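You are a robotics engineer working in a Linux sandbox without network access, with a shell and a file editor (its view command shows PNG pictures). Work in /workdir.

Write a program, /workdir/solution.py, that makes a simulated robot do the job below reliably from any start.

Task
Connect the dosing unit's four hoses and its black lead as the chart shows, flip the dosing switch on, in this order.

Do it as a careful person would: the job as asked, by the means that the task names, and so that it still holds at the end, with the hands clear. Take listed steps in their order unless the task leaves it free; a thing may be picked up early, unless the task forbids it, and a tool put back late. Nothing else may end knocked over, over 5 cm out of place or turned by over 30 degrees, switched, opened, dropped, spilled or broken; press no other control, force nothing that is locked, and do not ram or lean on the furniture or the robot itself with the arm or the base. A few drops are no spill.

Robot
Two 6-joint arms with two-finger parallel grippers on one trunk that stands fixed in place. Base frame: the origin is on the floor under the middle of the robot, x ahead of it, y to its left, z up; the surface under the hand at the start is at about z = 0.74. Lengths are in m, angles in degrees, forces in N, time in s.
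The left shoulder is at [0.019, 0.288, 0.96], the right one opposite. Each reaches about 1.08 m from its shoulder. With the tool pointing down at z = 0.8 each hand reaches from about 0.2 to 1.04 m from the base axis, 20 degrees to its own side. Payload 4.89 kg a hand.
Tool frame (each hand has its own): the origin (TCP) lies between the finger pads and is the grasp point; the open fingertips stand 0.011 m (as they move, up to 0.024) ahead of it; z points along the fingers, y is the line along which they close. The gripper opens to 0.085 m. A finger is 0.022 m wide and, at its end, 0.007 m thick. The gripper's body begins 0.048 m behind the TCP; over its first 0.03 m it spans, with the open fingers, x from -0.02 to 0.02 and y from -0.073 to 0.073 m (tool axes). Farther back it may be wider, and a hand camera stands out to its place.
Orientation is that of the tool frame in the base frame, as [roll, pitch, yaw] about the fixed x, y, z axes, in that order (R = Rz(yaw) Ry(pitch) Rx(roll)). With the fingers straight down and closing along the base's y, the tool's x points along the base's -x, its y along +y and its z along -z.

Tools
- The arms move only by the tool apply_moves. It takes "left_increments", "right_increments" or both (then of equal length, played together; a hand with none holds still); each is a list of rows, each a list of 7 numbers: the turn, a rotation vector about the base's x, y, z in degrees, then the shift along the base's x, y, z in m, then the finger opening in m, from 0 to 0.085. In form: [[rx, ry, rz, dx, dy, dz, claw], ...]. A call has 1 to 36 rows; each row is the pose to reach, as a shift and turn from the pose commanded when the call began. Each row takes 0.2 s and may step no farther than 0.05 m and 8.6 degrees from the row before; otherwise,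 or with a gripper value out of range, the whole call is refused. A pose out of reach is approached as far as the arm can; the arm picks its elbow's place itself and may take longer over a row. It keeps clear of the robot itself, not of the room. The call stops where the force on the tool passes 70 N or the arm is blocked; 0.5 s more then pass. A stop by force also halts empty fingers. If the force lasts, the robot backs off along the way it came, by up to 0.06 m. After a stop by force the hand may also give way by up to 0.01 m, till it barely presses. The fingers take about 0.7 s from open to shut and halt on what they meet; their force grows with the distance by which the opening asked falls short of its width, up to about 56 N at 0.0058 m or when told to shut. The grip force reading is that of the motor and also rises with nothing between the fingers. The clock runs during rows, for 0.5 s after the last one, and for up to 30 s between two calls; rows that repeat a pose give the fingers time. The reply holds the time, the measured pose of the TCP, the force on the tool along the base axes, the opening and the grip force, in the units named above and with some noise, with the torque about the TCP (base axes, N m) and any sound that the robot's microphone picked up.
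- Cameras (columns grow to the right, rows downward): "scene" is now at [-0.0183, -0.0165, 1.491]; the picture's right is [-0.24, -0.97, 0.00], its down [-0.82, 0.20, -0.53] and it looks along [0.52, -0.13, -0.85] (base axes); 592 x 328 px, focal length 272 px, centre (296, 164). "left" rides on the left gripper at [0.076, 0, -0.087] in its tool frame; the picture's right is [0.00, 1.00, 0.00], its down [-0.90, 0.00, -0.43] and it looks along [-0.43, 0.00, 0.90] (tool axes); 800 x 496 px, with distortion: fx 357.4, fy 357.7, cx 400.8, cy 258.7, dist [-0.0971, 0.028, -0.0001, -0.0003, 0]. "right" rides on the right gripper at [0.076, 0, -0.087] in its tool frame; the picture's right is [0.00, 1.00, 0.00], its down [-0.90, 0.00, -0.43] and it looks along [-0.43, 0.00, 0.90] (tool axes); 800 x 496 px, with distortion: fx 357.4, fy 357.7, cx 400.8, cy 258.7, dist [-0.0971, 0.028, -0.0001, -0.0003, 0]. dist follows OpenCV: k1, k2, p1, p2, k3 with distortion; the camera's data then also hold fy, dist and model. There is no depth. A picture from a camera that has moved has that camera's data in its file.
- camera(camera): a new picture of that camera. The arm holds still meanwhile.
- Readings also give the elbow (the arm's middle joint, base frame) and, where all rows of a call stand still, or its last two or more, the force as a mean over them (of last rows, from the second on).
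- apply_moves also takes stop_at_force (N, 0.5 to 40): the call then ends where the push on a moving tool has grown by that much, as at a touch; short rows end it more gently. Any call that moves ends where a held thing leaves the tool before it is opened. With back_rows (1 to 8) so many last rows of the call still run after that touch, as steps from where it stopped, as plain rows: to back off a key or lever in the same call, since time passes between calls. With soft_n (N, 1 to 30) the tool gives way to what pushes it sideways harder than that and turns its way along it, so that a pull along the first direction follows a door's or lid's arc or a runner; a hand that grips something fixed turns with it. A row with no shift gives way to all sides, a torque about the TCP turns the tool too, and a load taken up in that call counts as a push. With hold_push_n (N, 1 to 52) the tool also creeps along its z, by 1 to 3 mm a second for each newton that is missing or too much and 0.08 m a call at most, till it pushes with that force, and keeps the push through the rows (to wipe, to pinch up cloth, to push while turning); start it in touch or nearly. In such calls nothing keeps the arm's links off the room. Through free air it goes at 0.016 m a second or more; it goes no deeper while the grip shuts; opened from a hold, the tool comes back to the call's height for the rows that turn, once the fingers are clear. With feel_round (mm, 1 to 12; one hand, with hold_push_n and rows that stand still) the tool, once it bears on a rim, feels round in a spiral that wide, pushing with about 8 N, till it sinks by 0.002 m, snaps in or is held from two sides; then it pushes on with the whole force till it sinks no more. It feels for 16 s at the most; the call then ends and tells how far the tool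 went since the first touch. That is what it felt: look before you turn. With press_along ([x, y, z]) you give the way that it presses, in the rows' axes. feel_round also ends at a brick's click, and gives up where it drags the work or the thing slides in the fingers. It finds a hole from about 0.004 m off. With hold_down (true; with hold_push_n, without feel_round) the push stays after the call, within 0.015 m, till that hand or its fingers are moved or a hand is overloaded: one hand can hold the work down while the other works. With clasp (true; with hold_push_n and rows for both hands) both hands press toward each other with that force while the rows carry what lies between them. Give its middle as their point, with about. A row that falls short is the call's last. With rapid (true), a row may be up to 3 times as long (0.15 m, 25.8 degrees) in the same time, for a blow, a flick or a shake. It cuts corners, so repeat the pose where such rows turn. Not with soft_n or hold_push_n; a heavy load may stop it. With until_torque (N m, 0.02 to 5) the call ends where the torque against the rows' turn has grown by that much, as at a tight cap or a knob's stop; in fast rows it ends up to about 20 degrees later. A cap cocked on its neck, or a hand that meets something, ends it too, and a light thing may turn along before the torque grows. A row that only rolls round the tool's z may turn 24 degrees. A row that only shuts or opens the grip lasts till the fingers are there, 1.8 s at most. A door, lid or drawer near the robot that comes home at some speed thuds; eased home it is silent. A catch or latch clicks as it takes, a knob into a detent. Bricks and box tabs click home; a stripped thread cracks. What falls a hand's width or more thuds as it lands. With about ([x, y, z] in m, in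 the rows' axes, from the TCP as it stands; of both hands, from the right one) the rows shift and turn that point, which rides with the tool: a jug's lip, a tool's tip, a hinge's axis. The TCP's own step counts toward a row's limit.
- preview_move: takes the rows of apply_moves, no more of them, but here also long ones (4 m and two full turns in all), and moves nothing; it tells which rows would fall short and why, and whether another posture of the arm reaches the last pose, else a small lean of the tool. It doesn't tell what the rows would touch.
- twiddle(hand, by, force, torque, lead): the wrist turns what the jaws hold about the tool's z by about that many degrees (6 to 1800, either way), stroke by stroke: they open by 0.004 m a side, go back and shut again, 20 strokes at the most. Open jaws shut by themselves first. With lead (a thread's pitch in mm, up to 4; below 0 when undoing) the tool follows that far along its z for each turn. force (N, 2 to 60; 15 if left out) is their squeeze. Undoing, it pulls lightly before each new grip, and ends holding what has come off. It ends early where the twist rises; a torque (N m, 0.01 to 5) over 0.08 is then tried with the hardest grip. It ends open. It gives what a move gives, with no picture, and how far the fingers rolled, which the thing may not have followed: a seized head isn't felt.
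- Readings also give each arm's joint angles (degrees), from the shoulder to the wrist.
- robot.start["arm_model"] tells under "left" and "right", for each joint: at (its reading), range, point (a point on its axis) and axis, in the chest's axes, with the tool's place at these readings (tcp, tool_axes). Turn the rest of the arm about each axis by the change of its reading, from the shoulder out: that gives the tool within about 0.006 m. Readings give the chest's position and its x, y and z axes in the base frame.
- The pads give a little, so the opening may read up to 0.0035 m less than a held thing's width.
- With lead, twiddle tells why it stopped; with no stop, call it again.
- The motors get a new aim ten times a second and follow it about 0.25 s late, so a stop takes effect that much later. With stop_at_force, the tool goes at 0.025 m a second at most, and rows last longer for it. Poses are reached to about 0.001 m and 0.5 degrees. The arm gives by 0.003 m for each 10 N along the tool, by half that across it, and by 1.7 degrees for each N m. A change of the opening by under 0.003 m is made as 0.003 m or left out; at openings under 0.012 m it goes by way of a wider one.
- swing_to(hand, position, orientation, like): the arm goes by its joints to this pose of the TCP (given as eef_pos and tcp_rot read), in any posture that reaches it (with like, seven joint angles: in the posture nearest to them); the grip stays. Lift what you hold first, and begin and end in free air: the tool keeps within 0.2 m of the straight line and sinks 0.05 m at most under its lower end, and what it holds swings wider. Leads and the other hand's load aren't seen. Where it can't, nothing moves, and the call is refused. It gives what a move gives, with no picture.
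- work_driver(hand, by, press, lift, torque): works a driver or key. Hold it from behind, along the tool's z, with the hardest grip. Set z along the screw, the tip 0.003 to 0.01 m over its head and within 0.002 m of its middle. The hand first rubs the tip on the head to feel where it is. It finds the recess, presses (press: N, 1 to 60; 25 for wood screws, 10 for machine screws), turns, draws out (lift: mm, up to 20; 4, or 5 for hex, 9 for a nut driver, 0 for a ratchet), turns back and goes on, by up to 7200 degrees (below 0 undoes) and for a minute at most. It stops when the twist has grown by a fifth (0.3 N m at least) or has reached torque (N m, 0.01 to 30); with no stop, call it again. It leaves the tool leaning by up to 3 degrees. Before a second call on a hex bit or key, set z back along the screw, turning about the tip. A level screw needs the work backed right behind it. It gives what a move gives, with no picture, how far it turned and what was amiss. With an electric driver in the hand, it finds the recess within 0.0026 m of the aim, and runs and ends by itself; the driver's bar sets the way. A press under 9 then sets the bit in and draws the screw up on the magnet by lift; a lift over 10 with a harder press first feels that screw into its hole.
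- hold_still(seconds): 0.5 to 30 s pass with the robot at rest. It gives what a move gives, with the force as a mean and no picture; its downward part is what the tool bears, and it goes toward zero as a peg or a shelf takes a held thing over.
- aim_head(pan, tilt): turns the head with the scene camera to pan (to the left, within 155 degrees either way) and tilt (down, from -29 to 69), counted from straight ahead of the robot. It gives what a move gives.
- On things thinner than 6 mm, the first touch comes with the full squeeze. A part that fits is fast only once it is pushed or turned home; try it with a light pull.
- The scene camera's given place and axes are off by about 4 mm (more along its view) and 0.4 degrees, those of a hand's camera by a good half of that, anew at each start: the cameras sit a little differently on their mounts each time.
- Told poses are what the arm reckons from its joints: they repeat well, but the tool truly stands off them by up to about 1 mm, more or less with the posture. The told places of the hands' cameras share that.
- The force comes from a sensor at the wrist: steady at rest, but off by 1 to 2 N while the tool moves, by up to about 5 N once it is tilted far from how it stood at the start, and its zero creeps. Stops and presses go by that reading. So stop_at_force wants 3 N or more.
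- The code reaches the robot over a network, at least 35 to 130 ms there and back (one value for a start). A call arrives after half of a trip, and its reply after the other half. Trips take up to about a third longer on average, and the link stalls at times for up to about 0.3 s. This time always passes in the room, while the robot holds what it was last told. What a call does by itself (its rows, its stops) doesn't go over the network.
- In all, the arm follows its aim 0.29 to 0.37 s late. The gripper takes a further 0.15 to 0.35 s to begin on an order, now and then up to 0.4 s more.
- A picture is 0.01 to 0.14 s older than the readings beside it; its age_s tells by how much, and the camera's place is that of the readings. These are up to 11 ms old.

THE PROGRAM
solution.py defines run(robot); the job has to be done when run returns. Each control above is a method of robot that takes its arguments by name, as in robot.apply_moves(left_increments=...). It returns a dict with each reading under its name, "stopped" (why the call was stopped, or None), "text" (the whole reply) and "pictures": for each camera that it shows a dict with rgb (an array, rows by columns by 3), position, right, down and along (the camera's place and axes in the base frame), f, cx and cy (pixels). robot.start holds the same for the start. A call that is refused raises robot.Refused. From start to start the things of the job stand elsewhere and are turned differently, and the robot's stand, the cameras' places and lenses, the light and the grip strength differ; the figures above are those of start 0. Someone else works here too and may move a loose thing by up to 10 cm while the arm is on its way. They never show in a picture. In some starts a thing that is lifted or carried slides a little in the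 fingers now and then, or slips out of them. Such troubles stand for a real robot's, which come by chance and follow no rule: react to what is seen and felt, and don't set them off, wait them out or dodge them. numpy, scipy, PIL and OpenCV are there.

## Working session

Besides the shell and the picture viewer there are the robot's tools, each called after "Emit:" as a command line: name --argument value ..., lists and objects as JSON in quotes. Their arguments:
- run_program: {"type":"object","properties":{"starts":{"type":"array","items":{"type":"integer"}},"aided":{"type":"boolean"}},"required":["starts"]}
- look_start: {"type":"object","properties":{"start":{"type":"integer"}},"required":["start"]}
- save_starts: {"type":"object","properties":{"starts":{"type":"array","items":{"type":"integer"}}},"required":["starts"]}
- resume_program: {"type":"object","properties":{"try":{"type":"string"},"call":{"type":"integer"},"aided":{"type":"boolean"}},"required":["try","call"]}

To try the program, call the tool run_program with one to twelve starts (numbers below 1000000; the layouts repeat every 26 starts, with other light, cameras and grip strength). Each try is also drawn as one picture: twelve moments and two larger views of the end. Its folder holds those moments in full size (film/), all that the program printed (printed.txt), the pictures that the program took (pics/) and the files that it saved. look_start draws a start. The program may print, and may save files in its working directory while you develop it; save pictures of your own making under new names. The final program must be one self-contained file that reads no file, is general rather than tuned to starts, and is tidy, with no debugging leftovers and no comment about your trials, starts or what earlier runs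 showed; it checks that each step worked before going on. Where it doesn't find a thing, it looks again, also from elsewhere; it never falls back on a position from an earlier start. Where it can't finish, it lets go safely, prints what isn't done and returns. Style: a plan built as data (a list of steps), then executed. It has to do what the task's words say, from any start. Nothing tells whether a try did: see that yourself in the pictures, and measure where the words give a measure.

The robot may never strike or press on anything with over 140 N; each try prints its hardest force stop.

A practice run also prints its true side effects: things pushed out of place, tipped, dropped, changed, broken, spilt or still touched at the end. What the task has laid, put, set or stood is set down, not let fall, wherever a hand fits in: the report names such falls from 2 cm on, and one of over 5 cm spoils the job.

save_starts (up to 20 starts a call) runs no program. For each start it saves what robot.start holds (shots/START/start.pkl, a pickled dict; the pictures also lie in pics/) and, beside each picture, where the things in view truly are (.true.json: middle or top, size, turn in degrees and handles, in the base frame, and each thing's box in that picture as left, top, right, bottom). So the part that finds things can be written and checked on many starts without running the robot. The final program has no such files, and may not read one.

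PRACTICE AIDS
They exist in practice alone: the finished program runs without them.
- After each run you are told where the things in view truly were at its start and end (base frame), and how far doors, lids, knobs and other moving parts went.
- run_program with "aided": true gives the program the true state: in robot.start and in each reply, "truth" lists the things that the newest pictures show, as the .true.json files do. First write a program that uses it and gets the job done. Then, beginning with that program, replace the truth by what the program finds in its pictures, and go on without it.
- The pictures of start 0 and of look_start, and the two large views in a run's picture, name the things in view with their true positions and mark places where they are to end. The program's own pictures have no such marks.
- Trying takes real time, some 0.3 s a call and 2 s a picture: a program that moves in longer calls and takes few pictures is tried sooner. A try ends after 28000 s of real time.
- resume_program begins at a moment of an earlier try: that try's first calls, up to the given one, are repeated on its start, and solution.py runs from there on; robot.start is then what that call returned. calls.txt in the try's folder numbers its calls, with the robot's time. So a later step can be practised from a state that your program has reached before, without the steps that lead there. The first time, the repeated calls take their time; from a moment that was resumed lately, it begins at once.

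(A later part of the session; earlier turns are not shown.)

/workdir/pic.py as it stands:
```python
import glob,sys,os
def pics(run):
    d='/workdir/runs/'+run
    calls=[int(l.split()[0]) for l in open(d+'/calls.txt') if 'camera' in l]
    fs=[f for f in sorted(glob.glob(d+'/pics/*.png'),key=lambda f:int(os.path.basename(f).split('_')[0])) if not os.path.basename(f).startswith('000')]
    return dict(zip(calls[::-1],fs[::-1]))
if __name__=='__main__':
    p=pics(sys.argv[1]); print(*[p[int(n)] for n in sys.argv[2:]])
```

```bash
cd /workdir && for s in 54 55 56 57 64 65 66 67 68 69; do echo "== $s: $(grep -E '^(FAULT|TROUBLE|CONNECTED|DONE|regrip)|left the tool' runs/028_start$s/log.txt | sed -E 's/^#([0-9]+) .*left the tool.*/SLIP#\1/; s/^TROUBLE (.{0,34}).*/T(\1)/; s/CONNECTED.*/OK/' | uniq -c | sed -E 's/^ +1 //; s/^ +//' | tr '\n' ';' | cut -c1-900)"; done
```

```text
== 54: FAULT 1 left detergent OUT;T(injected , 149.1] | right_elbow: [);OK;FAULT 0 left rinse aid OUT;T(the left hand has lost its end of );2 OK;FAULT 2 right detergent IN;T(the right hand has lost its end of);T(something is in the way of the rig);SLIP#431;T(the left hand did not get where it);T(something is in the way of the rig);SLIP#484;T(the left hand did not get where it);OK;FAULT 1 left unit PROBE;T(injected , 150.6] | right_elbow: [);SLIP#647;T(the left hand did not get where it);OK;DONE 726 1369.2 2313 135;
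== 55: FAULT 1 left detergent OUT;T(injected 1.6] | right_elbow: [0.19);OK;FAULT 0 left rinse aid OUT;T(the left hand has lost its end of );2 T(an end of a blue hose is no longer);2 OK;FAULT 2 right detergent IN;T(the right hand has lost its end of);T(something is in the way of the rig);OK;FAULT 1 left unit PROBE;T(injected 9.9] | right_elbow: [0.18);OK;DONE 729 1430.2 2340 142;
== 56: 4 T(something is in the way of the lef);FAULT 0 left detergent OUT;T(the left hand has lost its end of );2 OK;FAULT 2 right rinse aid IN;T(the right hand has lost its end of);OK;36 T(no red hose is to be seen within r);
== 57: FAULT 0 left detergent OUT;T(the left hand has lost its end of );2 OK;FAULT 2 right rinse aid IN;T(the right hand has lost its end of);OK;36 T(no red hose is to be seen within r);
== 64: FAULT 2 right injector WASH;T(the right hand has lost its end of);OK;FAULT 1 left rinse aid OUT;T(injected right_elbow: [0.2011, -0.);OK;FAULT 0 left rinse aid pack OUT;T(the left hand has lost its end of );OK;regrip 0.0097;OK;FAULT 2 right injector PROBE;T(the right hand has lost its end of);OK;DONE 613 1125.5 1857 98;
== 65: OK;FAULT 2 right injector RINSE;T(the right hand has lost its end of);SLIP#208;T(the left hand did not get where it);OK;FAULT 1 left rinse aid pack OUT;T(injected ] | right_elbow: [0.196, );OK;FAULT 0 left detergent pack OUT;T(the left hand has lost its end of );2 OK;DONE 592 1072.8 1769 93;
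== 66: FAULT 2 right injector WASH;T(the right hand has lost its end of);OK;FAULT 1 left rinse aid OUT;T(injected 142.3] | right_elbow: [0.);SLIP#237;T(the left hand did not get where it);OK;SLIP#325;T(the left hand did not get where it);FAULT 0 left rinse aid pack OUT;T(the left hand has lost its end of );OK;regrip 0.0052;OK;FAULT 2 right injector PROBE;T(the right hand has lost its end of);OK;DONE 655 1187.2 1962 102;
== 67: FAULT 2 right injector WASH;T(the right hand has lost its end of);OK;FAULT 1 left rinse aid OUT;T(injected 6] | right_elbow: [0.1739);OK;FAULT 0 left rinse aid pack OUT;T(the left hand has lost its end of );2 OK;FAULT 2 right injector PROBE;T(the right hand has lost its end of);OK;DONE 599 1193.9 1907 99;
== 68: OK;FAULT 2 right injector RINSE;T(the right hand has lost its end of);OK;FAULT 1 left rinse aid pack OUT;T(injected 148.5] | right_elbow: [0.);4 T(the left end does not find its soc);OK;FAULT 0 left detergent pack OUT;T(the left hand has lost its end of );2 OK;DONE 1015 1691.6 3047 110;
== 69: regrip 0.0048;FAULT 1 left detergent OUT;
```

```bash
cd /workdir && for s in 69 66 64; do echo == $s; n=$(grep -n '^regrip' runs/028_start$s/log.txt | head -1 | cut -d: -f1); sed -n "$((n-50)),$((n+40))p" runs/028_start$s/log.txt | grep -E '^(push|held|socket)' | cut -c1-400;  sed -n "$((n-7)),$((n+14))p" runs/028_start$s/log.txt | grep -v '^push' | sed -E 's/ rt[0-9]+//; s/, /,/g' | cut -c1-150; done; tail -8 runs/028_start69/log.txt | cut -c1-260
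```

```text
== 69
socket right injector WASH [0.0006 0.0011 0.    ] 0.6187132596969604
held right -1.2
socket left detergent OUT [-0.0017 -0.0004  0.    ] 0.6096894145011902
held left -1.0
push right red -5.8:-0 -2.9:1 -2.8:8 -0.3:9 1.5:13 4.4:12(-4) 5.3:20(-8) 5.2:17(-4) 5.4:20 [] z -1.1
push right red 5.4:20 6.0:28(7) 6.6:32(14) 7.0:34(21) 7.4:35(28) 8.2:33(21) 9.4:32(14) 10.2:32(7) 10.5:34 [] z -0.4
push right red -18.3:1 -18.0:9 -17.9:18 -17.8:27 -17.8:35 -17.5:40(7) -17.6:49(14) -17.4:57(21) -13.9:47(28) ['heard: snap'] z -5.8
#140 t331.5 r [0.5741,-0.2043,0.8029] [179.4,24.1,179.8] F[-7.4,3.2,-4.2] w0.0164
#141 t332.4 r [0.5743,-0.204,0.803] [-179.6,23.7,-179.8] F[-2.6,0.6,-3.2] w0.0164
#142 t334.2 r [0.5743,-0.204,0.803] [-179.6,23.7,-179.8] F[0.4,0.6,0.1] w0.03
#143 t335.7 r [0.5468,-0.2044,0.801] [179.8,23.8,180.0] F[0.5,0.9,0.2] w0.03
#144 t336.8 r [0.5461,-0.2036,0.7981] [179.9,22.8,-180.0] F[0.7,1.0,1.1] w0.03
#145 t338.0 r [0.5461,-0.2036,0.7981] [179.9,22.8,-180.0] F[0.2,0.7,0.9] w0.03
#146 t339.5 r [0.5457,-0.2037,0.7979] [179.9,22.7,180.0] F[-1.4,0.2,0.5] w0.0048
regrip 0.0048
#147 t340.4 r [0.546,-0.2036,0.7979] [-180.0,22.6,180.0] F[-8.8,-0.5,0.9] w0.0048
#148 t341.4 r [0.5461,-0.2036,0.7977] [-179.7,22.6,-179.8] F[-18.1,1.5,2.6] w0.0048
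#149 t342.3 r [0.5463,-0.2036,0.7976] [179.8,22.3,179.6] F[-26.4,0.6,4.0] w0.0048
#150 t343.2 r [0.5462,-0.2036,0.7975] [-179.8,22.6,-179.7] F[-34.7,-0.9,2.6] w0.0048
#151 t344.2 r [0.5465,-0.2051,0.7968] [174.5,22.5,177.8] F[-39.4,2.3,2.1] w0.0048
#152 t345.1 r [0.5465,-0.2069,0.7963] [167.2,22.0,175.2] F[-48.4,0.0,4.3] w0.0048
#153 t346.1 r [0.5468,-0.2086,0.7956] [159.8,20.9,172.4] F[-57.0,1.5,3.1] w0.0052
#154 t347.0 r [0.5499,-0.2103,0.7957] [152.4,21.0,169.4] F[-47.0,0.2,2.9] w0.0048 heard: snap
#155 t347.9 r [0.549,-0.2112,0.7966] [150.2,22.0,167.9] F[-8.7,3.3,0.4] w0.0048
#156 t348.9 r [0.5492,-0.2116,0.7978] [149.8,20.7,168.3] F[-3.1,2.8,-0.3] w0.0048
#157 t349.8 r [0.549,-0.2122,0.7985] [149.7,20.5,168.4] F[-1.5,3.3,-0.1] w0.0048
FAULT 1 left detergent OUT
#158 t352.9 l [0.512,0.0464,0.8034] [-179.9,23.1,179.7] F[0.9,-0.7,-0.8] w0.0168 r [0.5095,-0.2131,0.7987] [149.9,20.7,168.6] F[0.5,0.8,0.3] w0.0048 h
== 66
held left 0.0
push right red -5.1:-0 -1.6:1 0.8:0 2.0:6 3.4:11 6.6:9 7.3:16 7.9:17(-4) 8.3:21(-8) 8.4:19(-4) 8.6:19 [] z -0.4
push right red 8.6:19 9.3:25(7) 12.6:23(14) ['heard: snap'] z -0.8
push left red -5.7:-0 -2.5:0 -0.1:1 0.5:7 3.0:9 5.0:11 7.0:16(-4) 7.5:19(-8) 7.6:17(-4) 7.6:19 [] z -1.4
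push left red 7.6:19 8.1:27(7) 8.6:33(14) 8.8:37(21) 9.2:34(28) 9.9:33(21) 10.9:29(14) 12.1:33(7) 12.5:32 [] z -1.2
push left red -16.3:-1 -15.9:6 -15.7:16 -15.6:22 -15.5:31 -15.3:39(7) -15.2:48(14) -15.1:56(21) -15.1:57(28) -15.0:53(21) -14.8:55(14) -14.8:58(7) -14.8:55 -15.0:55(7) -14.7:57(14) -11.3:47(21) ['heard: snap'] z -5.1
#510 t956.6 l [0.5233,0.246,0.8022] [-179.2,24.1,-179.7] F[-6.8,-1.0,-2.7] w0.0164
#511 t957.4 l [0.5233,0.2458,0.8022] [179.7,24.1,179.8] F[-1.0,-1.2,-3.8] w0.0164
#512 t959.1 l [0.5233,0.2458,0.8022] [179.7,24.1,179.7] F[1.6,-0.7,0.7] w0.0299
#513 t960.5 l [0.4969,0.2459,0.8004] [179.8,23.2,179.8] F[2.4,-1.0,0.7] w0.0299
#514 t961.5 l [0.495,0.245,0.7988] [-179.7,23.3,180.0] F[2.2,-0.8,0.7] w0.0299
#515 t962.6 l [0.4949,0.245,0.7987] [-179.7,23.2,-180.0] F[2.1,-0.8,0.6] w0.0299
#516 t964.2 l [0.4948,0.2451,0.7986] [-179.7,23.2,-179.9] F[1.4,-0.6,0.9] w0.0052
regrip 0.0052
#517 t965.1 l [0.4953,0.245,0.7984] [179.8,22.8,179.8] F[-5.3,-1.2,1.3] w0.0052
#518 t965.9 l [0.4957,0.2451,0.7983] [179.8,22.3,179.8] F[-14.8,-1.5,1.5] w0.0052
#519 t966.8 l [0.4958,0.245,0.7983] [-179.9,22.2,-179.5] F[-21.5,1.0,4.7] w0.0052
#520 t967.6 l [0.4957,0.2451,0.7981] [180.0,22.7,179.9] F[-30.0,-0.9,6.0] w0.0052
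#521 t968.4 l [0.4961,0.2464,0.7982] [-174.5,22.2,-178.0] F[-38.2,-0.1,2.6] w0.0052
#522 t969.3 l [0.496,0.2482,0.7974] [-167.0,22.1,-175.0] F[-46.7,-1.3,4.1] w0.0052
#523 t970.1 l [0.4962,0.2501,0.7968] [-159.9,21.1,-172.5] F[-55.2,-0.8,4.3] w0.0052
#524 t970.9 l [0.4961,0.2518,0.7956] [-152.0,20.1,-169.3] F[-56.1,-0.7,2.7] w0.0052
#525 t971.8 l [0.496,0.2504,0.7959] [-156.0,21.4,-170.5] F[-52.5,1.8,0.4] w0.0052
#526 t972.6 l [0.4965,0.2486,0.7966] [-162.8,21.6,-173.6] F[-54.1,-0.7,0.4] w0.0052
#527 t973.5 l [0.4964,0.247,0.7963] [-169.8,22.6,-176.4] F[-56.9,-0.7,0.0] w0.0052
#528 t974.3 l [0.4963,0.2447,0.7961] [-177.7,23.0,-179.3] F[-54.1,-0.2,-0.2] w0.0052
#529 t975.1 l [0.4961,0.2458,0.7961] [-174.0,23.0,-177.6] F[-53.9,-1.3,0.4] w0.0052
#530 t976.1 l [0.4964,0.2476,0.7956] [-167.0,22.5,-174.7] F[-56.1,-0.1,-0.3] w0.0052
== 64
push right red -5.2:-0 -2.2:-0 0.6:0 1.6:6 3.1:11 6.2:6 7.0:15 7.8:17(-4) 7.9:20(-8) 8.0:19(-4) 8.3:22 [] z -0.6
push right red 8.3:22 9.0:26(7) 10.6:28(14) 13.6:27(21) ['heard: snap'] z 0.1
push left red -6.5:-0 -2.9:-0 -0.0:-0 0.7:7 2.3:11 4.1:13 6.8:11(-4) 7.5:19(-8) 7.6:21(-4) 7.8:19 [] z -1.7
push left red 7.8:19 8.0:25 8.8:33(7) 9.2:33(14) 9.6:35(21) 10.0:34(28) 11.0:31(21) 12.2:30(14) 13.2:32(7) 13.9:34 [] z -1.3
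push left red -15.1:0 -15.2:10 -15.2:18 -15.2:24 -15.1:32 -14.2:38(7) -10.4:36(14) -8.1:38(21) -3.5:34(28) ['heard: snap'] z -5.5
#481 t896.7 l [0.5265,0.2456,0.8018] [-179.6,24.2,179.8] F[-6.1,1.3,-3.3] w0.0169
#482 t897.7 l [0.5266,0.2455,0.8019] [179.8,23.9,179.6] F[-1.5,0.2,-3.7] w0.0169
#483 t899.5 l [0.5265,0.2455,0.802] [179.8,23.9,179.6] F[1.7,-0.4,0.5] w0.0299
#484 t901.0 l [0.4988,0.2447,0.8003] [-179.7,23.3,-179.7] F[1.4,-0.8,0.6] w0.0299
#485 t902.1 l [0.4979,0.2449,0.7984] [179.6,22.9,180.0] F[0.5,-1.0,0.7] w0.0299
#486 t903.2 l [0.4979,0.245,0.7984] [179.6,23.0,180.0] F[0.9,-1.3,0.6] w0.0299
#487 t904.6 l [0.4978,0.2449,0.7984] [179.7,22.9,-180.0] F[0.4,-1.6,0.6] w0.0097
regrip 0.0097
#488 t905.5 l [0.4978,0.245,0.7985] [179.6,22.7,179.9] F[-9.3,-1.9,1.4] w0.0097
#489 t906.5 l [0.4979,0.2451,0.7985] [180.0,22.5,-179.9] F[-17.0,-0.5,2.7] w0.0097
#490 t907.4 l [0.4979,0.2452,0.7983] [-179.8,22.5,-179.9] F[-23.3,-1.2,3.2] w0.0094
#491 t908.3 l [0.498,0.2451,0.7983] [179.9,22.5,180.0] F[-30.9,0.4,2.8] w0.0094
#492 t909.2 l [0.4988,0.2465,0.798] [-174.3,22.6,-177.9] F[-37.8,0.1,2.6] w0.0097
#493 t910.1 l [0.5025,0.2478,0.7968] [-167.3,22.4,-175.2] F[-35.1,-0.8,0.9] w0.0094
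#494 t911.0 l [0.5049,0.2492,0.7963] [-159.8,21.5,-172.4] F[-37.4,-2.8,0.0] w0.0094
#495 t911.9 l [0.5094,0.2509,0.7961] [-152.3,20.5,-169.3] F[-33.4,-2.3,1.4] w0.0094 heard: snap
#496 t912.8 l [0.5093,0.2514,0.7959] [-150.5,21.3,-168.6] F[-5.7,-3.6,-0.6] w0.0094
#497 t913.7 l [0.5096,0.2519,0.7964] [-150.0,20.8,-168.8] F[0.8,-4.1,-1.2] w0.0094
#498 t915.8 l [0.5098,0.2536,0.7971] [-149.9,20.9,-168.1] F[1.0,-1.2,-0.3] w0.0295 r [0.5265,0.0388,0.803] [157.1,21.0,171.2] F[-0.2,-0.1,-1.4] w0.029
#499 t917.5 l [0.4854,0.2789,0.8454] [-149.8,21.1,-168.1] F[1.4,-0.9,-1.2] w0.0295 r [0.5037,0.0186,0.8548] [157.1,21.5,171.2] F[0.3,0.7,-0.7] w0.0299
CONNECTED detergent IN
#155 t347.9 rt516 r [0.549, -0.2112, 0.7966] [150.2, 22.0, 167.9] F[-8.7, 3.3, 0.4] w0.0048
#156 t348.9 rt519 r [0.5492, -0.2116, 0.7978] [149.8, 20.7, 168.3] F[-3.1, 2.8, -0.3] w0.0048
#157 t349.8 rt522 r [0.549, -0.2122, 0.7985] [149.7, 20.5, 168.4] F[-1.5, 3.3, -0.1] w0.0048
FAULT 1 left detergent OUT
#158 t352.9 rt531 l [0.512, 0.0464, 0.8034] [-179.9, 23.1, 179.7] F[0.9, -0.7, -0.8] w0.0168 r [0.5095, -0.2131, 0.7987] [149.9, 20.7, 168.6] F[0.5, 0.8, 0.3] w0.0048 heard: pop
#159 t354.5 rt535 l [0.512, 0.0464, 0.8034] [-179.9, 23.1, 179.7] F[0.9, -0.5, -0.7] w0.0304 r [0.5095, -0.213, 0.7987] [149.9, 20.7, 168.6] F[0.5, 0.8, 0.2] w0.0296
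#160 t356.2 rt536 l [0.4885, 0.047, 0.8588] [-179.9, 23.1, 179.7] F[0.2, -0.9, -0.7] w0.0304 r [0.4849, -0.2384, 0.8475] [149.9, 20.7, 168.6] F[0.6, 1.1, 0.1] w0.0296
#161 t360.4 rt539 l [0.4001, 0.4998, 1.0299] [179.9, -0.1, -180.0] F[-0.5, -0.5, -1.0] w0.0304 r [0.4002, -0.5005, 1.0298] [179.9, 0.1, 179.9] F[-0.4, 1.2, 0.1] w0.0296
```

```bash
cd /workdir && for s in 56 57; do echo == $s; grep -nE '^(map|FAULT|CONN)|thud' runs/028_start$s/log.txt | sed -E 's/ rt[0-9]+//; s/, /,/g' | cut -c1-250 | awk '/FAULT 0/{f=1} f' | head -22; done
```

```text
== 56
254:FAULT 0 left detergent OUT
269:#181 t450.7 l [0.5102,0.855,1.0499] [-179.7,-11.8,179.9] F[0.5,0.0,0.3] w0.03 r [0.4003,-0.5,1.0303] [-179.9,0.1,-180.0] F[-0.6,-0.3,-0.3] w0.03 heard: thud,thud
275:map 12 [('red',[([0.545,0.637],-94),([0.569,1.096],89)]),('blue',[([0.491,0.672],-103),([0.425,1.117],119)]),('blue',[([0.446,0.67],-92),([0.439,1.135],94)]),('black',[([0.332,0.675],-89),([0.332,1.136],90)])]
282:map 13 [('red',[([0.545,0.633],-94),([0.57,1.097],89)]),('blue',[([0.446,0.67],-92),([0.44,1.135],94)]),('blue',[([0.491,0.672],-103),([0.424,1.117],120)]),('black',[([0.332,0.675],-89),([0.332,1.136],90)])]
289:map 14 [('red',[([0.545,0.633],-94),([0.57,1.097],89)]),('blue',[([0.446,0.67],-92),([0.44,1.135],94)]),('blue',[([0.491,0.672],-103),([0.424,1.117],120)]),('black',[([0.332,0.675],-89),([0.331,1.137],91)])]
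307:map 15 [('red',[([0.288,-0.006],-98),([0.451,0.424],64)]),('blue',[([0.49,0.669],-102),([0.424,1.117],119)]),('blue',[([0.446,0.669],-93),([0.439,1.134],93)]),('black',[([0.331,0.681],-93),([0.332,1.135],91)])]
314:map 16 [('red',[([0.288,-0.006],-98),([0.452,0.425],63)]),('blue',[([0.447,0.671],-92),([0.44,1.135],94)]),('blue',[([0.491,0.671],-102),([0.425,1.118],119)]),('black',[([0.331,0.681],-93),([0.332,1.135],91)])]
321:map 17 [('red',[([0.288,-0.006],-98),([0.452,0.425],63)]),('blue',[([0.446,0.671],-93),([0.44,1.135],94)]),('blue',[([0.491,0.671],-102),([0.425,1.118],119)]),('black',[([0.33,0.679],-92),([0.332,1.136],90)])]
375:CONNECTED injector WASH
382:map 18 [('blue',[([0.446,0.67],-92),([0.439,1.135],93)]),('blue',[([0.49,0.669],-101),([0.425,1.117],119)]),('black',[([0.332,0.681],-92),([0.332,1.136],90)])]
389:map 19 [('blue',[([0.446,0.671],-93),([0.44,1.135],94)]),('blue',[([0.491,0.672],-102),([0.424,1.118],119)]),('black',[([0.332,0.681],-92),([0.332,1.136],90)])]
396:map 20 [('blue',[([0.446,0.67],-92),([0.44,1.135],94)]),('blue',[([0.491,0.672],-102),([0.424,1.118],119)]),('black',[([0.331,0.68],-91),([0.331,1.136],90)])]
414:map 21 [('blue',[([0.288,0.024],-96),([0.431,0.462],69)]),('blue',[([0.422,0.4],-84),([0.385,0.862],96)]),('black',[([0.332,0.675],-89),([0.332,1.137],90)])]
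421:map 22 [('blue',[([0.287,0.026],-98),([0.431,0.463],68)]),('blue',[([0.422,0.4],-83),([0.386,0.863],93)]),('black',[([0.332,0.675],-89),([0.332,1.137],90)])]
428:map 23 [('blue',[([0.287,0.026],-98),([0.431,0.463],68)]),('blue',[([0.422,0.4],-83),([0.385,0.861],94)]),('black',[([0.332,0.675],-89),([0.332,1.135],90)])]
448:map 24 [('blue',[([0.455,0.678],-102),([0.509,1.136],91)]),('blue',[([0.301,0.09],-104),([0.418,0.537],73)]),('black',[([0.331,0.682],-89),([0.332,1.137],91)])]
455:map 25 [('blue',[([0.456,0.677],-102),([0.509,1.136],91)]),('blue',[([0.304,0.088],-102),([0.419,0.536],73)]),('black',[([0.331,0.682],-89),([0.332,1.137],91)])]
462:map 26 [('blue',[([0.456,0.677],-102),([0.509,1.136],91)]),('blue',[([0.304,0.088],-102),([0.419,0.536],73)]),('black',[([0.331,0.682],-89),([0.332,1.136],90)])]
525:CONNECTED injector RINSE
532:map 27 [('blue',[([0.455,0.678],-102),([0.509,1.136],91)]),('black',[([0.332,0.675],-89),([0.332,1.138],91)])]
539:map 28 [('blue',[([0.456,0.677],-102),([0.51,1.135],91)]),('black',[([0.332,0.675],-89),([0.332,1.138],91)])]
546:map 29 [('blue',[([0.456,0.677],-102),([0.51,1.135],91)]),('black',[([0.332,0.675],-89),([0.332,1.137],91)])]
== 57
194:FAULT 0 left detergent OUT
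209:#150 t355.5 l [0.5101,0.899,1.05] [-180.0,-12.0,-179.9] F[0.2,-0.6,0.8] w0.03 r [0.3996,-0.4998,1.0303] [179.9,0.1,179.9] F[0.1,0.2,0.7] w0.0303 heard: thud,thud
215:map 9 [('red',[([0.562,0.644],-90),([0.574,1.106],87)]),('blue',[([0.446,0.682],-91),([0.451,1.145],90)]),('blue',[([0.505,0.682],-90),([0.511,1.145],90)]),('black',[([0.33,0.685],-91),([0.332,1.146],90)])]
222:map 10 [('red',[([0.562,0.644],-90),([0.574,1.106],88)]),('blue',[([0.505,0.682],-90),([0.511,1.145],90)]),('blue',[([0.447,0.682],-91),([0.451,1.145],90)]),('black',[([0.33,0.685],-91),([0.332,1.146],90)])]
229:map 11 [('red',[([0.562,0.644],-90),([0.574,1.106],88)]),('blue',[([0.505,0.682],-90),([0.511,1.145],90)]),('blue',[([0.447,0.682],-91),([0.451,1.145],90)]),('black',[([0.33,0.685],-91),([0.332,1.146],90)])]
247:map 12 [('red',[([0.339,0.07],-97),([0.456,0.515],71)]),('blue',[([0.447,0.682],-91),([0.451,1.145],90)]),('blue',[([0.505,0.677],-87),([0.511,1.14],89)]),('black',[([0.33,0.685],-91),([0.332,1.145],90)])]
254:map 13 [('red',[([0.339,0.07],-97),([0.456,0.515],71)]),('blue',[([0.505,0.677],-87),([0.511,1.14],90)]),('blue',[([0.446,0.682],-91),([0.451,1.145],90)]),('black',[([0.33,0.685],-91),([0.332,1.145],90)])]
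261:map 14 [('red',[([0.339,0.07],-97),([0.456,0.515],71)]),('blue',[([0.505,0.677],-87),([0.511,1.14],90)]),('blue',[([0.446,0.682],-91),([0.451,1.145],90)]),('black',[([0.33,0.685],-91),([0.332,1.146],90)])]
319:CONNECTED injector WASH
326:map 15 [('blue',[([0.447,0.682],-91),([0.451,1.145],90)]),('blue',[([0.505,0.677],-87),([0.511,1.14],90)]),('black',[([0.33,0.686],-91),([0.331,1.145],90)])]
333:map 16 [('blue',[([0.447,0.681],-91),([0.451,1.145],90)]),('blue',[([0.505,0.677],-87),([0.511,1.14],90)]),('black',[([0.33,0.686],-91),([0.331,1.145],90)])]
340:map 17 [('blue',[([0.447,0.681],-91),([0.451,1.145],90)]),('blue',[([0.505,0.677],-87),([0.511,1.14],90)]),('black',[([0.33,0.685],-90),([0.331,1.145],90)])]
358:map 18 [('blue',[([0.505,0.677],-87),([0.511,1.141],90)]),('blue',[([0.341,0.06],-94),([0.442,0.51],74)]),('black',[([0.33,0.686],-91),([0.332,1.146],91)])]
365:map 19 [('blue',[([0.505,0.677],-87),([0.511,1.14],90)]),('blue',[([0.34,0.064],-96),([0.442,0.51],74)]),('black',[([0.33,0.686],-91),([0.332,1.146],91)])]
372:map 20 [('blue',[([0.505,0.677],-87),([0.511,1.14],90)]),('blue',[([0.34,0.064],-96),([0.442,0.51],74)]),('black',[([0.33,0.685],-91),([0.331,1.146],90)])]
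432:CONNECTED injector RINSE
439:map 21 [('blue',[([0.505,0.677],-87),([0.511,1.14],90)]),('black',[([0.33,0.685],-91),([0.332,1.145],90)])]
446:map 22 [('blue',[([0.505,0.677],-87),([0.511,1.141],90)]),('black',[([0.33,0.685],-91),([0.332,1.145],90)])]
453:map 23 [('blue',[([0.505,0.677],-87),([0.511,1.141],90)]),('black',[([0.33,0.685],-91),([0.332,1.145],90)])]
471:map 24 [('blue',[([0.339,0.093],-97),([0.454,0.538],72)]),('black',[([0.33,0.685],-90),([0.332,1.145],90)])]
478:map 25 [('blue',[([0.34,0.093],-97),([0.454,0.538],72)]),('black',[([0.33,0.685],-90),([0.332,1.145],90)])]
485:map 26 [('blue',[([0.34,0.093],-97),([0.454,0.538],72)]),('black',[([0.33,0.685],-91),([0.332,1.145],90)])]
```

```bash
cd /workdir && sed -n 194,212p runs/028_start57/log.txt | sed -E 's/ rt[0-9]+//; s/, /,/g' | cut -c1-210; grep -E "^#(15[1-5]) " runs/028_start57/log.txt | cut -c1-40; python3 - <<'E'
import cv2, subprocess, numpy as np
def pic(run,n): return subprocess.check_output(['python3','pic.py',run,str(n)]).decode().strip()
ims=[cv2.imread(pic('028_start57',n)) for n in (151,153)]
cv2.imwrite('v/a.png', np.hstack(ims))
E
```

```text
FAULT 0 left detergent OUT
#138 t318.5 l [0.5023,0.0979,0.8036] [180.0,23.3,180.0] F[-0.9,-0.5,0.4] w0.03
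#139 t319.8 l [0.5023,0.0979,0.8036] [180.0,23.3,180.0] F[-0.9,-0.3,-0.1] w0.0
#140 t320.9 l [0.5067,0.0966,0.8036] [-180.0,22.8,180.0] F[-0.7,-0.1,0.3] w0.0
#141 t322.0 l [0.5066,0.0966,0.8035] [-180.0,22.8,179.9] F[-1.0,-0.2,0.1] w0.0
#142 t323.0 l [0.5066,0.0966,0.8035] [-180.0,22.8,179.9] F[-1.1,-0.5,0.1] w0.0
push left red -6.1:-0 [] z 0.0
#143 t327.7 l [0.4664,0.0966,0.8034] [-180.0,22.8,179.9] F[-0.1,0.0,-0.3] w0.0 r [0.4816,-0.1535,0.8036] [-175.5,23.3,-178.2] F[-1.0,0.2,0.3] w0.0166 heard: pop
#144 t329.2 l [0.4663,0.0966,0.8034] [180.0,23.3,180.0] F[-0.7,-0.6,0.1] w0.03
#145 t330.9 l [0.4422,0.0965,0.8586] [180.0,23.3,180.0] F[-0.5,-0.5,-1.0] w0.03
#146 t336.4 l [0.3996,0.8501,1.0294] [-179.9,-0.1,-179.8] F[0.1,-1.1,-0.1] w0.03
#147 t344.1 r [0.437,0.4509,0.8274] [179.9,22.8,-100.1] F[-0.8,0.7,0.9] w0.0166
#148 t347.3 r [0.4377,0.4517,0.7675] [179.9,22.8,-100.1] F[0.0,0.7,1.4] w0.0166
#149 t348.6 r [0.4376,0.4517,0.7675] [179.9,22.8,-100.1] F[-0.1,1.0,1.5] w0.0303
TROUBLE the left hand has lost its end of the hose ght_joint angles: [56.1,68.9,0.0,44.9,134.8,81.0,-22.1] | right_elbow: [0.2751,-0.0871,1.1131] | right joints allow a turn about the tool's z of: [190.0,-150.0
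#150 t355.5 l [0.5101,0.899,1.05] [-180.0,-12.0,-179.9] F[0.2,-0.6,0.8] w0.03 r [0.3996,-0.4998,1.0303] [179.9,0.1,179.9] F[0.1,0.2,0.7] w0.0303 heard: thud,thud
#151 camera left
#152 t359.3 l [0.4945,0.4352,1.0296] [-180.0,-12.0,-179.9] F[0.3,0.4,-0.2] w0.03 r [0.4004,-0.5,1.0295] [179.9,0.1,179.9] F[0.1,0.2,0.2] w0.0303
#153 camera left
#151 camera left
#152 t359.3 rt538 l [0.4945, 0.4352, 1.0
#153 camera left
#154 t363.0 rt542 l [0.4806, -0.0159, 1.
#155 camera left
```

View /workdir/v/a.png

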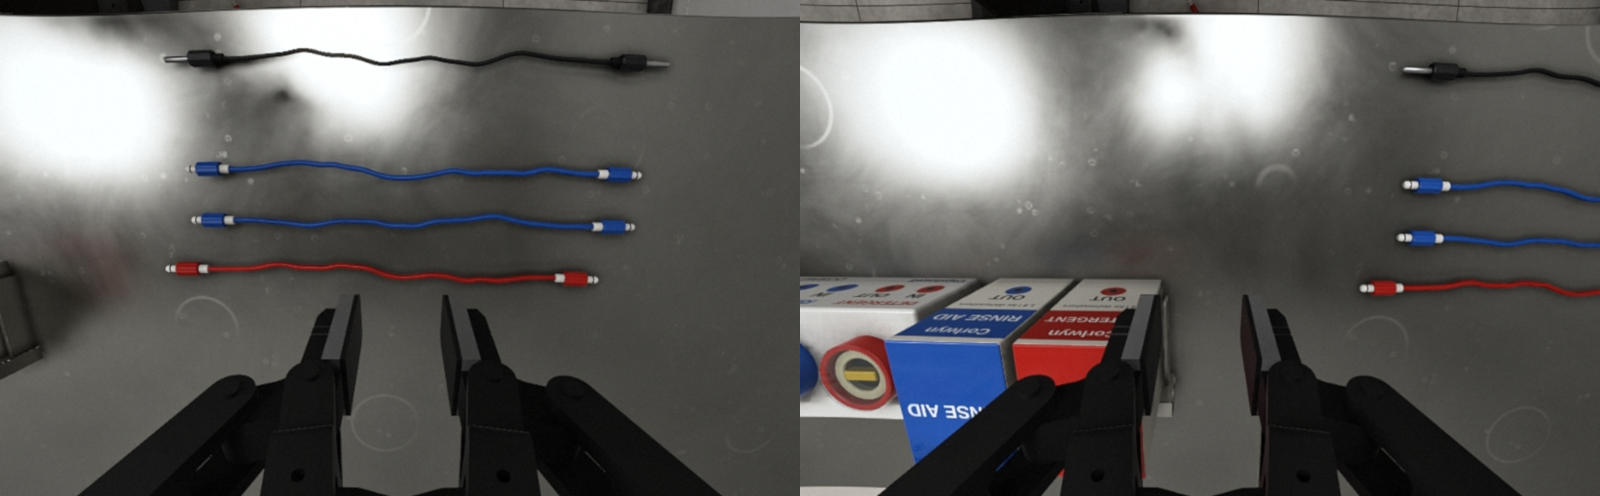

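```bash
cd /workdir && for f in runs/02[5678]_start*/log.txt; do grep -B1 -E 'left the tool' $f | grep -v '^--' | paste - - | sed -E 's/ rt[0-9]+//g; s/, /,/g; s/F\[[^]]*\]//g' | awk -v f=${f:5:11} '{ $0=gensub(/the held.*/,"",1); print f, substr($0,1,22), substr($0,index($0,"\t")+1)}' | cut -c1-210; done
```

```text
026_start40 #182 t386.0 l [0.4409, #183 t387.5 l [0.4409,0.4118,0.8773] [-179.9,23.4,-106.4]  w0.0168 r [0.3376,0.0152,0.8776] [-180.0,23.2,84.7]  w0.0 stopped in row 4 (right hand): 
026_start40 #283 t553.1 l [0.4299, #284 t554.6 l [0.4273,0.3844,0.8843] [-179.5,22.9,-107.0]  w0.0 r [0.353,-0.0142,0.8836] [-179.8,23.0,89.7]  w0.0168 heard: thud stopped in row 6 (left hand): 
026_start49 #191 t439.0 l [0.4366, #192 t440.9 l [0.4349,0.3842,0.8833] [-179.7,23.1,-106.3]  w0.0168 r [0.3512,-0.0151,0.8833] [180.0,22.9,87.1]  w0.0 stopped in row 5 (right hand): 
026_start60 #345 t692.5 l [0.459,0 #346 t694.1 l [0.4593,0.445,0.8834] [179.8,23.0,-101.6]  w0.0168 r [0.3951,0.0388,0.8838] [-180.0,22.7,87.3]  w0.0 stopped in row 5 (right hand): 
026_start60 #367 t744.3 l [0.4358, #368 t746.2 l [0.4415,0.3994,0.8833] [179.7,23.1,-108.0]  w0.0168 r [0.4099,-0.0063,0.8831] [179.9,22.9,99.0]  w0.0 heard: thud stopped in row 7 (right hand): 
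026_start60 #460 t916.5 l [0.4214, #461 t918.3 l [0.4228,0.4265,0.8835] [-179.8,22.8,-94.6]  w0.0168 r [0.3933,0.0191,0.8837] [179.8,23.0,88.3]  w0.0 stopped in row 5 (right hand): 
027_start39 #221 t487.4 l [0.4418, #222 t489.0 l [0.4387,0.333,0.8839] [179.7,23.1,-106.7]  w0.0168 r [0.3482,-0.0611,0.8834] [-179.5,22.9,87.4]  w0.0 heard: thud stopped in row 5 (right hand): 
027_start54 #156 t366.2 l [0.4137, #157 t368.2 l [0.3979,0.3957,0.8833] [-179.9,23.1,-113.2]  w0.0169 r [0.3325,-0.0004,0.8834] [-179.7,23.0,99.0]  w0.0 heard: thud stopped in row 7 (right hand): 
027_start55 #405 t747.4 r [0.4001, #406 t752.0 l [0.4151,0.2618,0.8338] [-179.8,23.0,-128.1]  w0.0 heard: thud,thud stops so far: 12,the hardest at 80 N stopped in row 20 (left hand): 
027_start55 #525 t1089.9 l [0.4204 #526 t1091.4 l [0.4178,0.4127,0.8836] [179.9,22.9,-101.1]  w0.0167 r [0.2931,0.0235,0.8824] [179.7,23.1,72.6]  w0.0 stops so far: 12,the hardest at 80 N stopped in row 5 (righ
027_start56 #473 t1085.3 l [0.4098 #474 t1087.3 l [0.4041,0.4277,0.8825] [179.9,22.9,-113.3]  w0.0 r [0.3038,0.0323,0.8841] [179.9,23.0,87.6]  w0.0167 heard: thud stopped in row 6 (left hand): 
027_start56 #817 t1746.1 l [0.438, #818 t1746.9 l [0.438,-0.0968,0.7833] [179.9,0.1,-135.4]  w0.0137 stops so far: 1,the hardest at 102 N stopped in row 1 (left hand): 
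027_start56 down left [-0.0001 -0. TROUBLE something is in the way of the left fingers e tool's z of: [260.0,-80.0] | chest position: [-0.0001,-0.0,0.96] | chest axes: [[1.0,0.0,0.0],[0.0,1.0,0.0],[0.0,0.0,1.0]
027_start61 #427 t893.2 l [0.3569, #428 t894.6 l [0.359,0.236,0.8834] [179.9,23.3,-92.6]  w0.0 r [0.3442,-0.1752,0.8831] [179.6,23.0,86.8]  w0.0169 stopped in row 5 (left hand): 
028_start54 #430 t802.0 l [0.4205, #431 t803.4 l [0.4204,0.3983,0.8819] [179.9,22.7,-104.8]  w0.0169 r [0.3832,-0.0019,0.8816] [180.0,23.1,95.1]  w0.0 stopped in row 5 (right hand): 
028_start54 #483 t929.8 l [0.4227, #484 t931.2 l [0.4244,0.6241,0.8043] [180.0,-0.2,-91.2]  w0.0 stopped in row 5 (left hand): 
028_start54 #646 t1249.8 l [0.4124 #647 t1251.7 l [0.398,0.3827,0.8836] [179.9,23.5,-113.5]  w0.0 r [0.3219,-0.0089,0.8834] [-179.9,22.7,97.7]  w0.0164 heard: thud stopped in row 7 (left hand): 
028_start65 #207 t456.5 l [0.4345, #208 t458.0 l [0.434,0.3206,0.8836] [179.7,23.4,-102.3]  w0.0168 r [0.3846,-0.0861,0.8831] [179.8,23.0,84.2]  w0.0 stopped in row 5 (right hand): 
028_start66 #236 t506.5 l [0.4369, #237 t508.2 l [0.4348,0.3374,0.884] [179.7,23.1,-109.2]  w0.0169 r [0.3465,-0.0543,0.884] [-179.9,23.2,91.0]  w0.0 heard: thud stopped in row 5 (right hand): 
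028_start66 #324 t666.6 l [0.4277, #325 t668.0 l [0.4275,0.3927,0.8818] [179.9,22.9,-105.4]  w0.0169 r [0.342,-0.0009,0.882] [179.6,22.8,84.7]  w0.0 stopped in row 5 (right hand): 
```

```bash
cd /workdir && n=$(grep -n 'FAULT 1 left rinse aid pack' runs/028_start68/log.txt | cut -d: -f1); sed -n "$((n-30)),\$p" runs/028_start68/log.txt | grep -E '^(push|held|socket|pack|TROUBLE|CONN|FAULT)|passed its limit' | sed -E 's/ rt[0-9]+//; s/, /,/g' | cut -c1-190 | head -70
```

```text
socket right rinse aid IN [-0.0016  0.0017  0.    ] 0.7157531380653381
held right -1.8
socket left rinse aid pack OUT [ 0.0011 -0.0008  0.    ] 0.7675982117652893
held left -4.0
push right blue -7.8:-0 -4.2:-0 -1.0:-0 1.1:3 2.2:6 5.8:5 7.3:10 8.3:14 10.8:16(-4) 12.3:16(-8) ['heard: snap'] z 0.3
FAULT 1 left rinse aid pack OUT
TROUBLE injected 148.5] | right_elbow: [0.1868,-0.251,1.3288] | left joints allow a turn about the tool's z of: [250.0,-100.0] | right joints allow a turn about the tool's z of: [20.0,-320.0
pack rinse aid pack OUT [-0.0001 -0.0003  0.    ] 0.6719654202461243
socket right rinse aid IN [-0.0012  0.0017  0.    ] 0.7239184975624084
held right -1.0
socket left rinse aid pack OUT [ 0.0012 -0.0006  0.    ] 0.7763097882270813
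held left -4.0
push right blue -6.5:-0 -4.2:-1 -1.3:-0 1.0:3 2.2:8 5.6:6 7.4:10 8.5:15 9.7:16(-4) 12.0:15(-8) ['heard: snap'] z 0.0
push left blue -3.1:-0 -0.5:0 1.6:3 1.7:12 2.4:17(-4) 2.7:20(-8) 2.6:19(-4) 2.5:19 [] z -1.5
push left blue -3.3:-0 0.0:0 2.6:2 2.6:10 2.7:17 3.0:22(-4) 3.0:20(-8) 2.9:18(-4) 2.9:21 [] z 2.6
push left blue -3.3:-0 -0.0:1 3.0:1 3.0:10 2.9:17 3.0:21(-4) 2.8:21(-8) 2.8:19(-4) 3.0:20 [] z -3.5
push left blue -3.3:-0 -0.3:0 2.9:-0 2.9:5 2.9:14 2.8:20(-4) 2.9:24(-8) 2.9:17(-4) 3.0:19 [] z 6.3
push left blue -3.0:-0 -0.7:1 2.9:1 3.0:9 3.0:14 2.9:23(-4) 2.8:20(-8) 2.8:20(-4) 3.1:19 [] z -8.3
TROUBLE the left end does not find its socket  146.9] | right_elbow: [0.1827,-0.264,1.3359] | left joints allow a turn about the tool's z of: [250.0,-90.0] | right joints allow a turn about 
pack rinse aid pack OUT [0.0013 0.0004 0.    ] 0.657950758934021
socket right rinse aid IN [-0.0018  0.0015  0.    ] 0.7168093919754028
held right -1.5
socket left rinse aid pack OUT [ 0.001 -0.001  0.   ] 0.7739150524139404
held left -3.8333333333333335
push right blue -7.9:-0 -4.7:1 -1.7:1 0.9:2 1.7:7 4.8:5 6.9:9 7.9:16 9.1:17(-4) 9.9:17(-8) 10.1:19(-4) 11.0:17 [] z -0.0
push right blue 11.0:17 13.0:21 ['heard: snap'] z 0.2
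push left blue -2.3:-0 1.0:-0 2.0:5 2.3:16 2.0:16(-4) 2.2:19(-8) 2.2:22(-4) 2.3:19 [] z -1.6
push left blue -1.9:-0 1.3:-0 2.3:5 2.3:14 2.3:20(-4) 2.4:20(-8) 2.4:20(-4) 2.4:20 [] z 3.2
push left blue -2.4:-0 0.9:-0 2.4:4 2.5:12 2.3:20(-4) 2.2:20(-8) 2.3:20(-4) 2.5:19 [] z -4.0
push left blue -1.6:-0 1.0:-0 2.5:4 2.4:10 2.6:21 2.3:21(-4) 2.4:21(-8) 2.4:20(-4) 2.4:19 [] z 5.5
push left blue -2.1:-0 1.2:0 2.7:4 2.7:12 2.6:20(-4) 2.6:19(-8) 2.5:20(-4) 2.5:19 [] z -8.3
TROUBLE the left end does not find its socket 3,145.4] | right_elbow: [0.18,-0.275,1.3411] | left joints allow a turn about the tool's z of: [250.0,-90.0] | right joints allow a turn about t
pack rinse aid pack OUT [-0.0001  0.0001  0.    ] 0.668498158454895
socket right rinse aid IN [-0.0016  0.0017  0.    ] 0.7174184322357178
held right -2.0
socket left rinse aid pack OUT [ 0.0011 -0.001   0.    ] 0.7652472257614136
held left -3.8
push right blue -7.5:-0 -5.3:0 -2.2:0 1.2:1 2.5:5 4.6:7 7.7:7 8.7:12 9.8:18(-4) 12.0:16(-8) 12.4:16(-4) ['heard: snap'] z 0.2
push left blue -2.3:-0 1.0:1 3.2:3 3.2:10 3.2:18 3.3:21(-4) 3.4:21(-8) 3.4:18(-4) 3.5:21 [] z -0.9
push left blue -2.4:-0 0.9:1 3.5:0 3.6:8 3.7:17 3.5:20(-4) 3.5:20(-8) 3.6:19(-4) 3.7:19 [] z 2.2
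push left blue -2.0:-0 1.2:-0 3.5:2 3.6:8 3.6:17 3.6:21(-4) 3.6:20(-8) 3.6:20(-4) 3.7:19 [] z -4.5
push left blue -1.9:-0 0.1:0 3.0:0 3.6:9 3.6:17 3.8:20(-4) 3.7:19(-8) 3.8:20(-4) 3.7:20 [] z 6.4
push left blue -2.7:-0 0.4:0 3.5:1 3.6:8 3.5:16 3.5:20(-4) 3.7:20(-8) 3.7:19(-4) 3.8:19 [] z -7.6
TROUBLE the left end does not find its socket ,147.4] | right_elbow: [0.1852,-0.257,1.332] | left joints allow a turn about the tool's z of: [250.0,-90.0] | right joints allow a turn about t
pack rinse aid pack OUT [ 0.     -0.0003  0.    ] 0.6661256551742554
socket right rinse aid IN [-0.0018  0.0017  0.    ] 0.7172199487686157
held right -1.2
socket left rinse aid pack OUT [ 0.001  -0.0006  0.    ] 0.76493239402771
held left -3.5
push right blue -7.6:-0 -5.4:0 -1.9:0 1.0:-0 2.4:4 4.9:7 7.8:8 8.6:13 9.6:18(-4) 10.1:21(-8) 10.1:17(-4) 10.5:19 [] z -0.1
push right blue 10.5:19 14.3:18 ['heard: snap'] z -0.0
push left blue -2.1:-0 0.7:-1 2.7:1 2.7:10 2.8:18 3.0:20(-4) 3.1:19(-8) 2.9:20(-4) 2.9:19 [] z -0.8
push left blue -2.0:-0 0.4:-0 2.9:1 2.9:9 3.0:18 3.2:21(-4) 3.2:20(-8) 2.9:19(-4) 3.2:20 [] z 2.8
push left blue -1.8:-0 1.6:-0 3.0:4 3.0:12 3.3:21(-4) 3.2:17(-8) 3.1:21(-4) 3.1:20 [] z -4.9
push left blue -2.2:-0 0.3:0 3.2:1 3.2:9 3.2:18 3.2:21(-4) 3.3:18(-8) 3.3:20(-4) 3.3:20 [] z 6.6
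push left blue -2.5:-0 0.3:-0 3.2:1 3.2:8 3.2:17 3.2:19(-4) 3.3:20(-8) 3.2:23(-4) 3.2:18 [] z -8.0
TROUBLE the left end does not find its socket ,145.5] | right_elbow: [0.179,-0.2749,1.341] | left joints allow a turn about the tool's z of: [250.0,-90.0] | right joints allow a turn about t
pack rinse aid pack OUT [0.0001 0.0002 0.    ] 0.674683690071106
socket right rinse aid IN [-0.0016  0.0017  0.    ] 0.7225549221038818
held right -1.5
socket left rinse aid pack OUT [ 0.0009 -0.0007  0.    ] 0.7691887617111206
held left -4.2
push right blue -7.8:-0 -5.0:-0 -1.7:1 0.9:0 2.0:3 5.4:5 7.0:7 8.3:15 8.9:16(-4) 10.9:15(-8) 12.2:16(-4) ['heard: snap'] z -0.4
push left blue -1.9:-0 0.5:-0 3.1:0 5.5:5 6.1:11 9.8:10 11.2:13 11.8:17(-4) 12.0:20(-8) 12.0:20(-4) 12.5:19 [] z -0.3
push left blue 12.5:19 12.8:26(7) 14.8:27(14) 17.3:29(21) ['heard: snap'] z -0.3
CONNECTED rinse aid IN
pack detergent pack OUT [ 0.0001 -0.0001  0.    ] 0.6993508338928223
socket right detergent IN [-0.0019  0.0016  0.    ] 0.7786123156547546
held right -1.5
socket left detergent pack OUT [ 0.0009 -0.0025  0.    ] 0.8133279085159302
```

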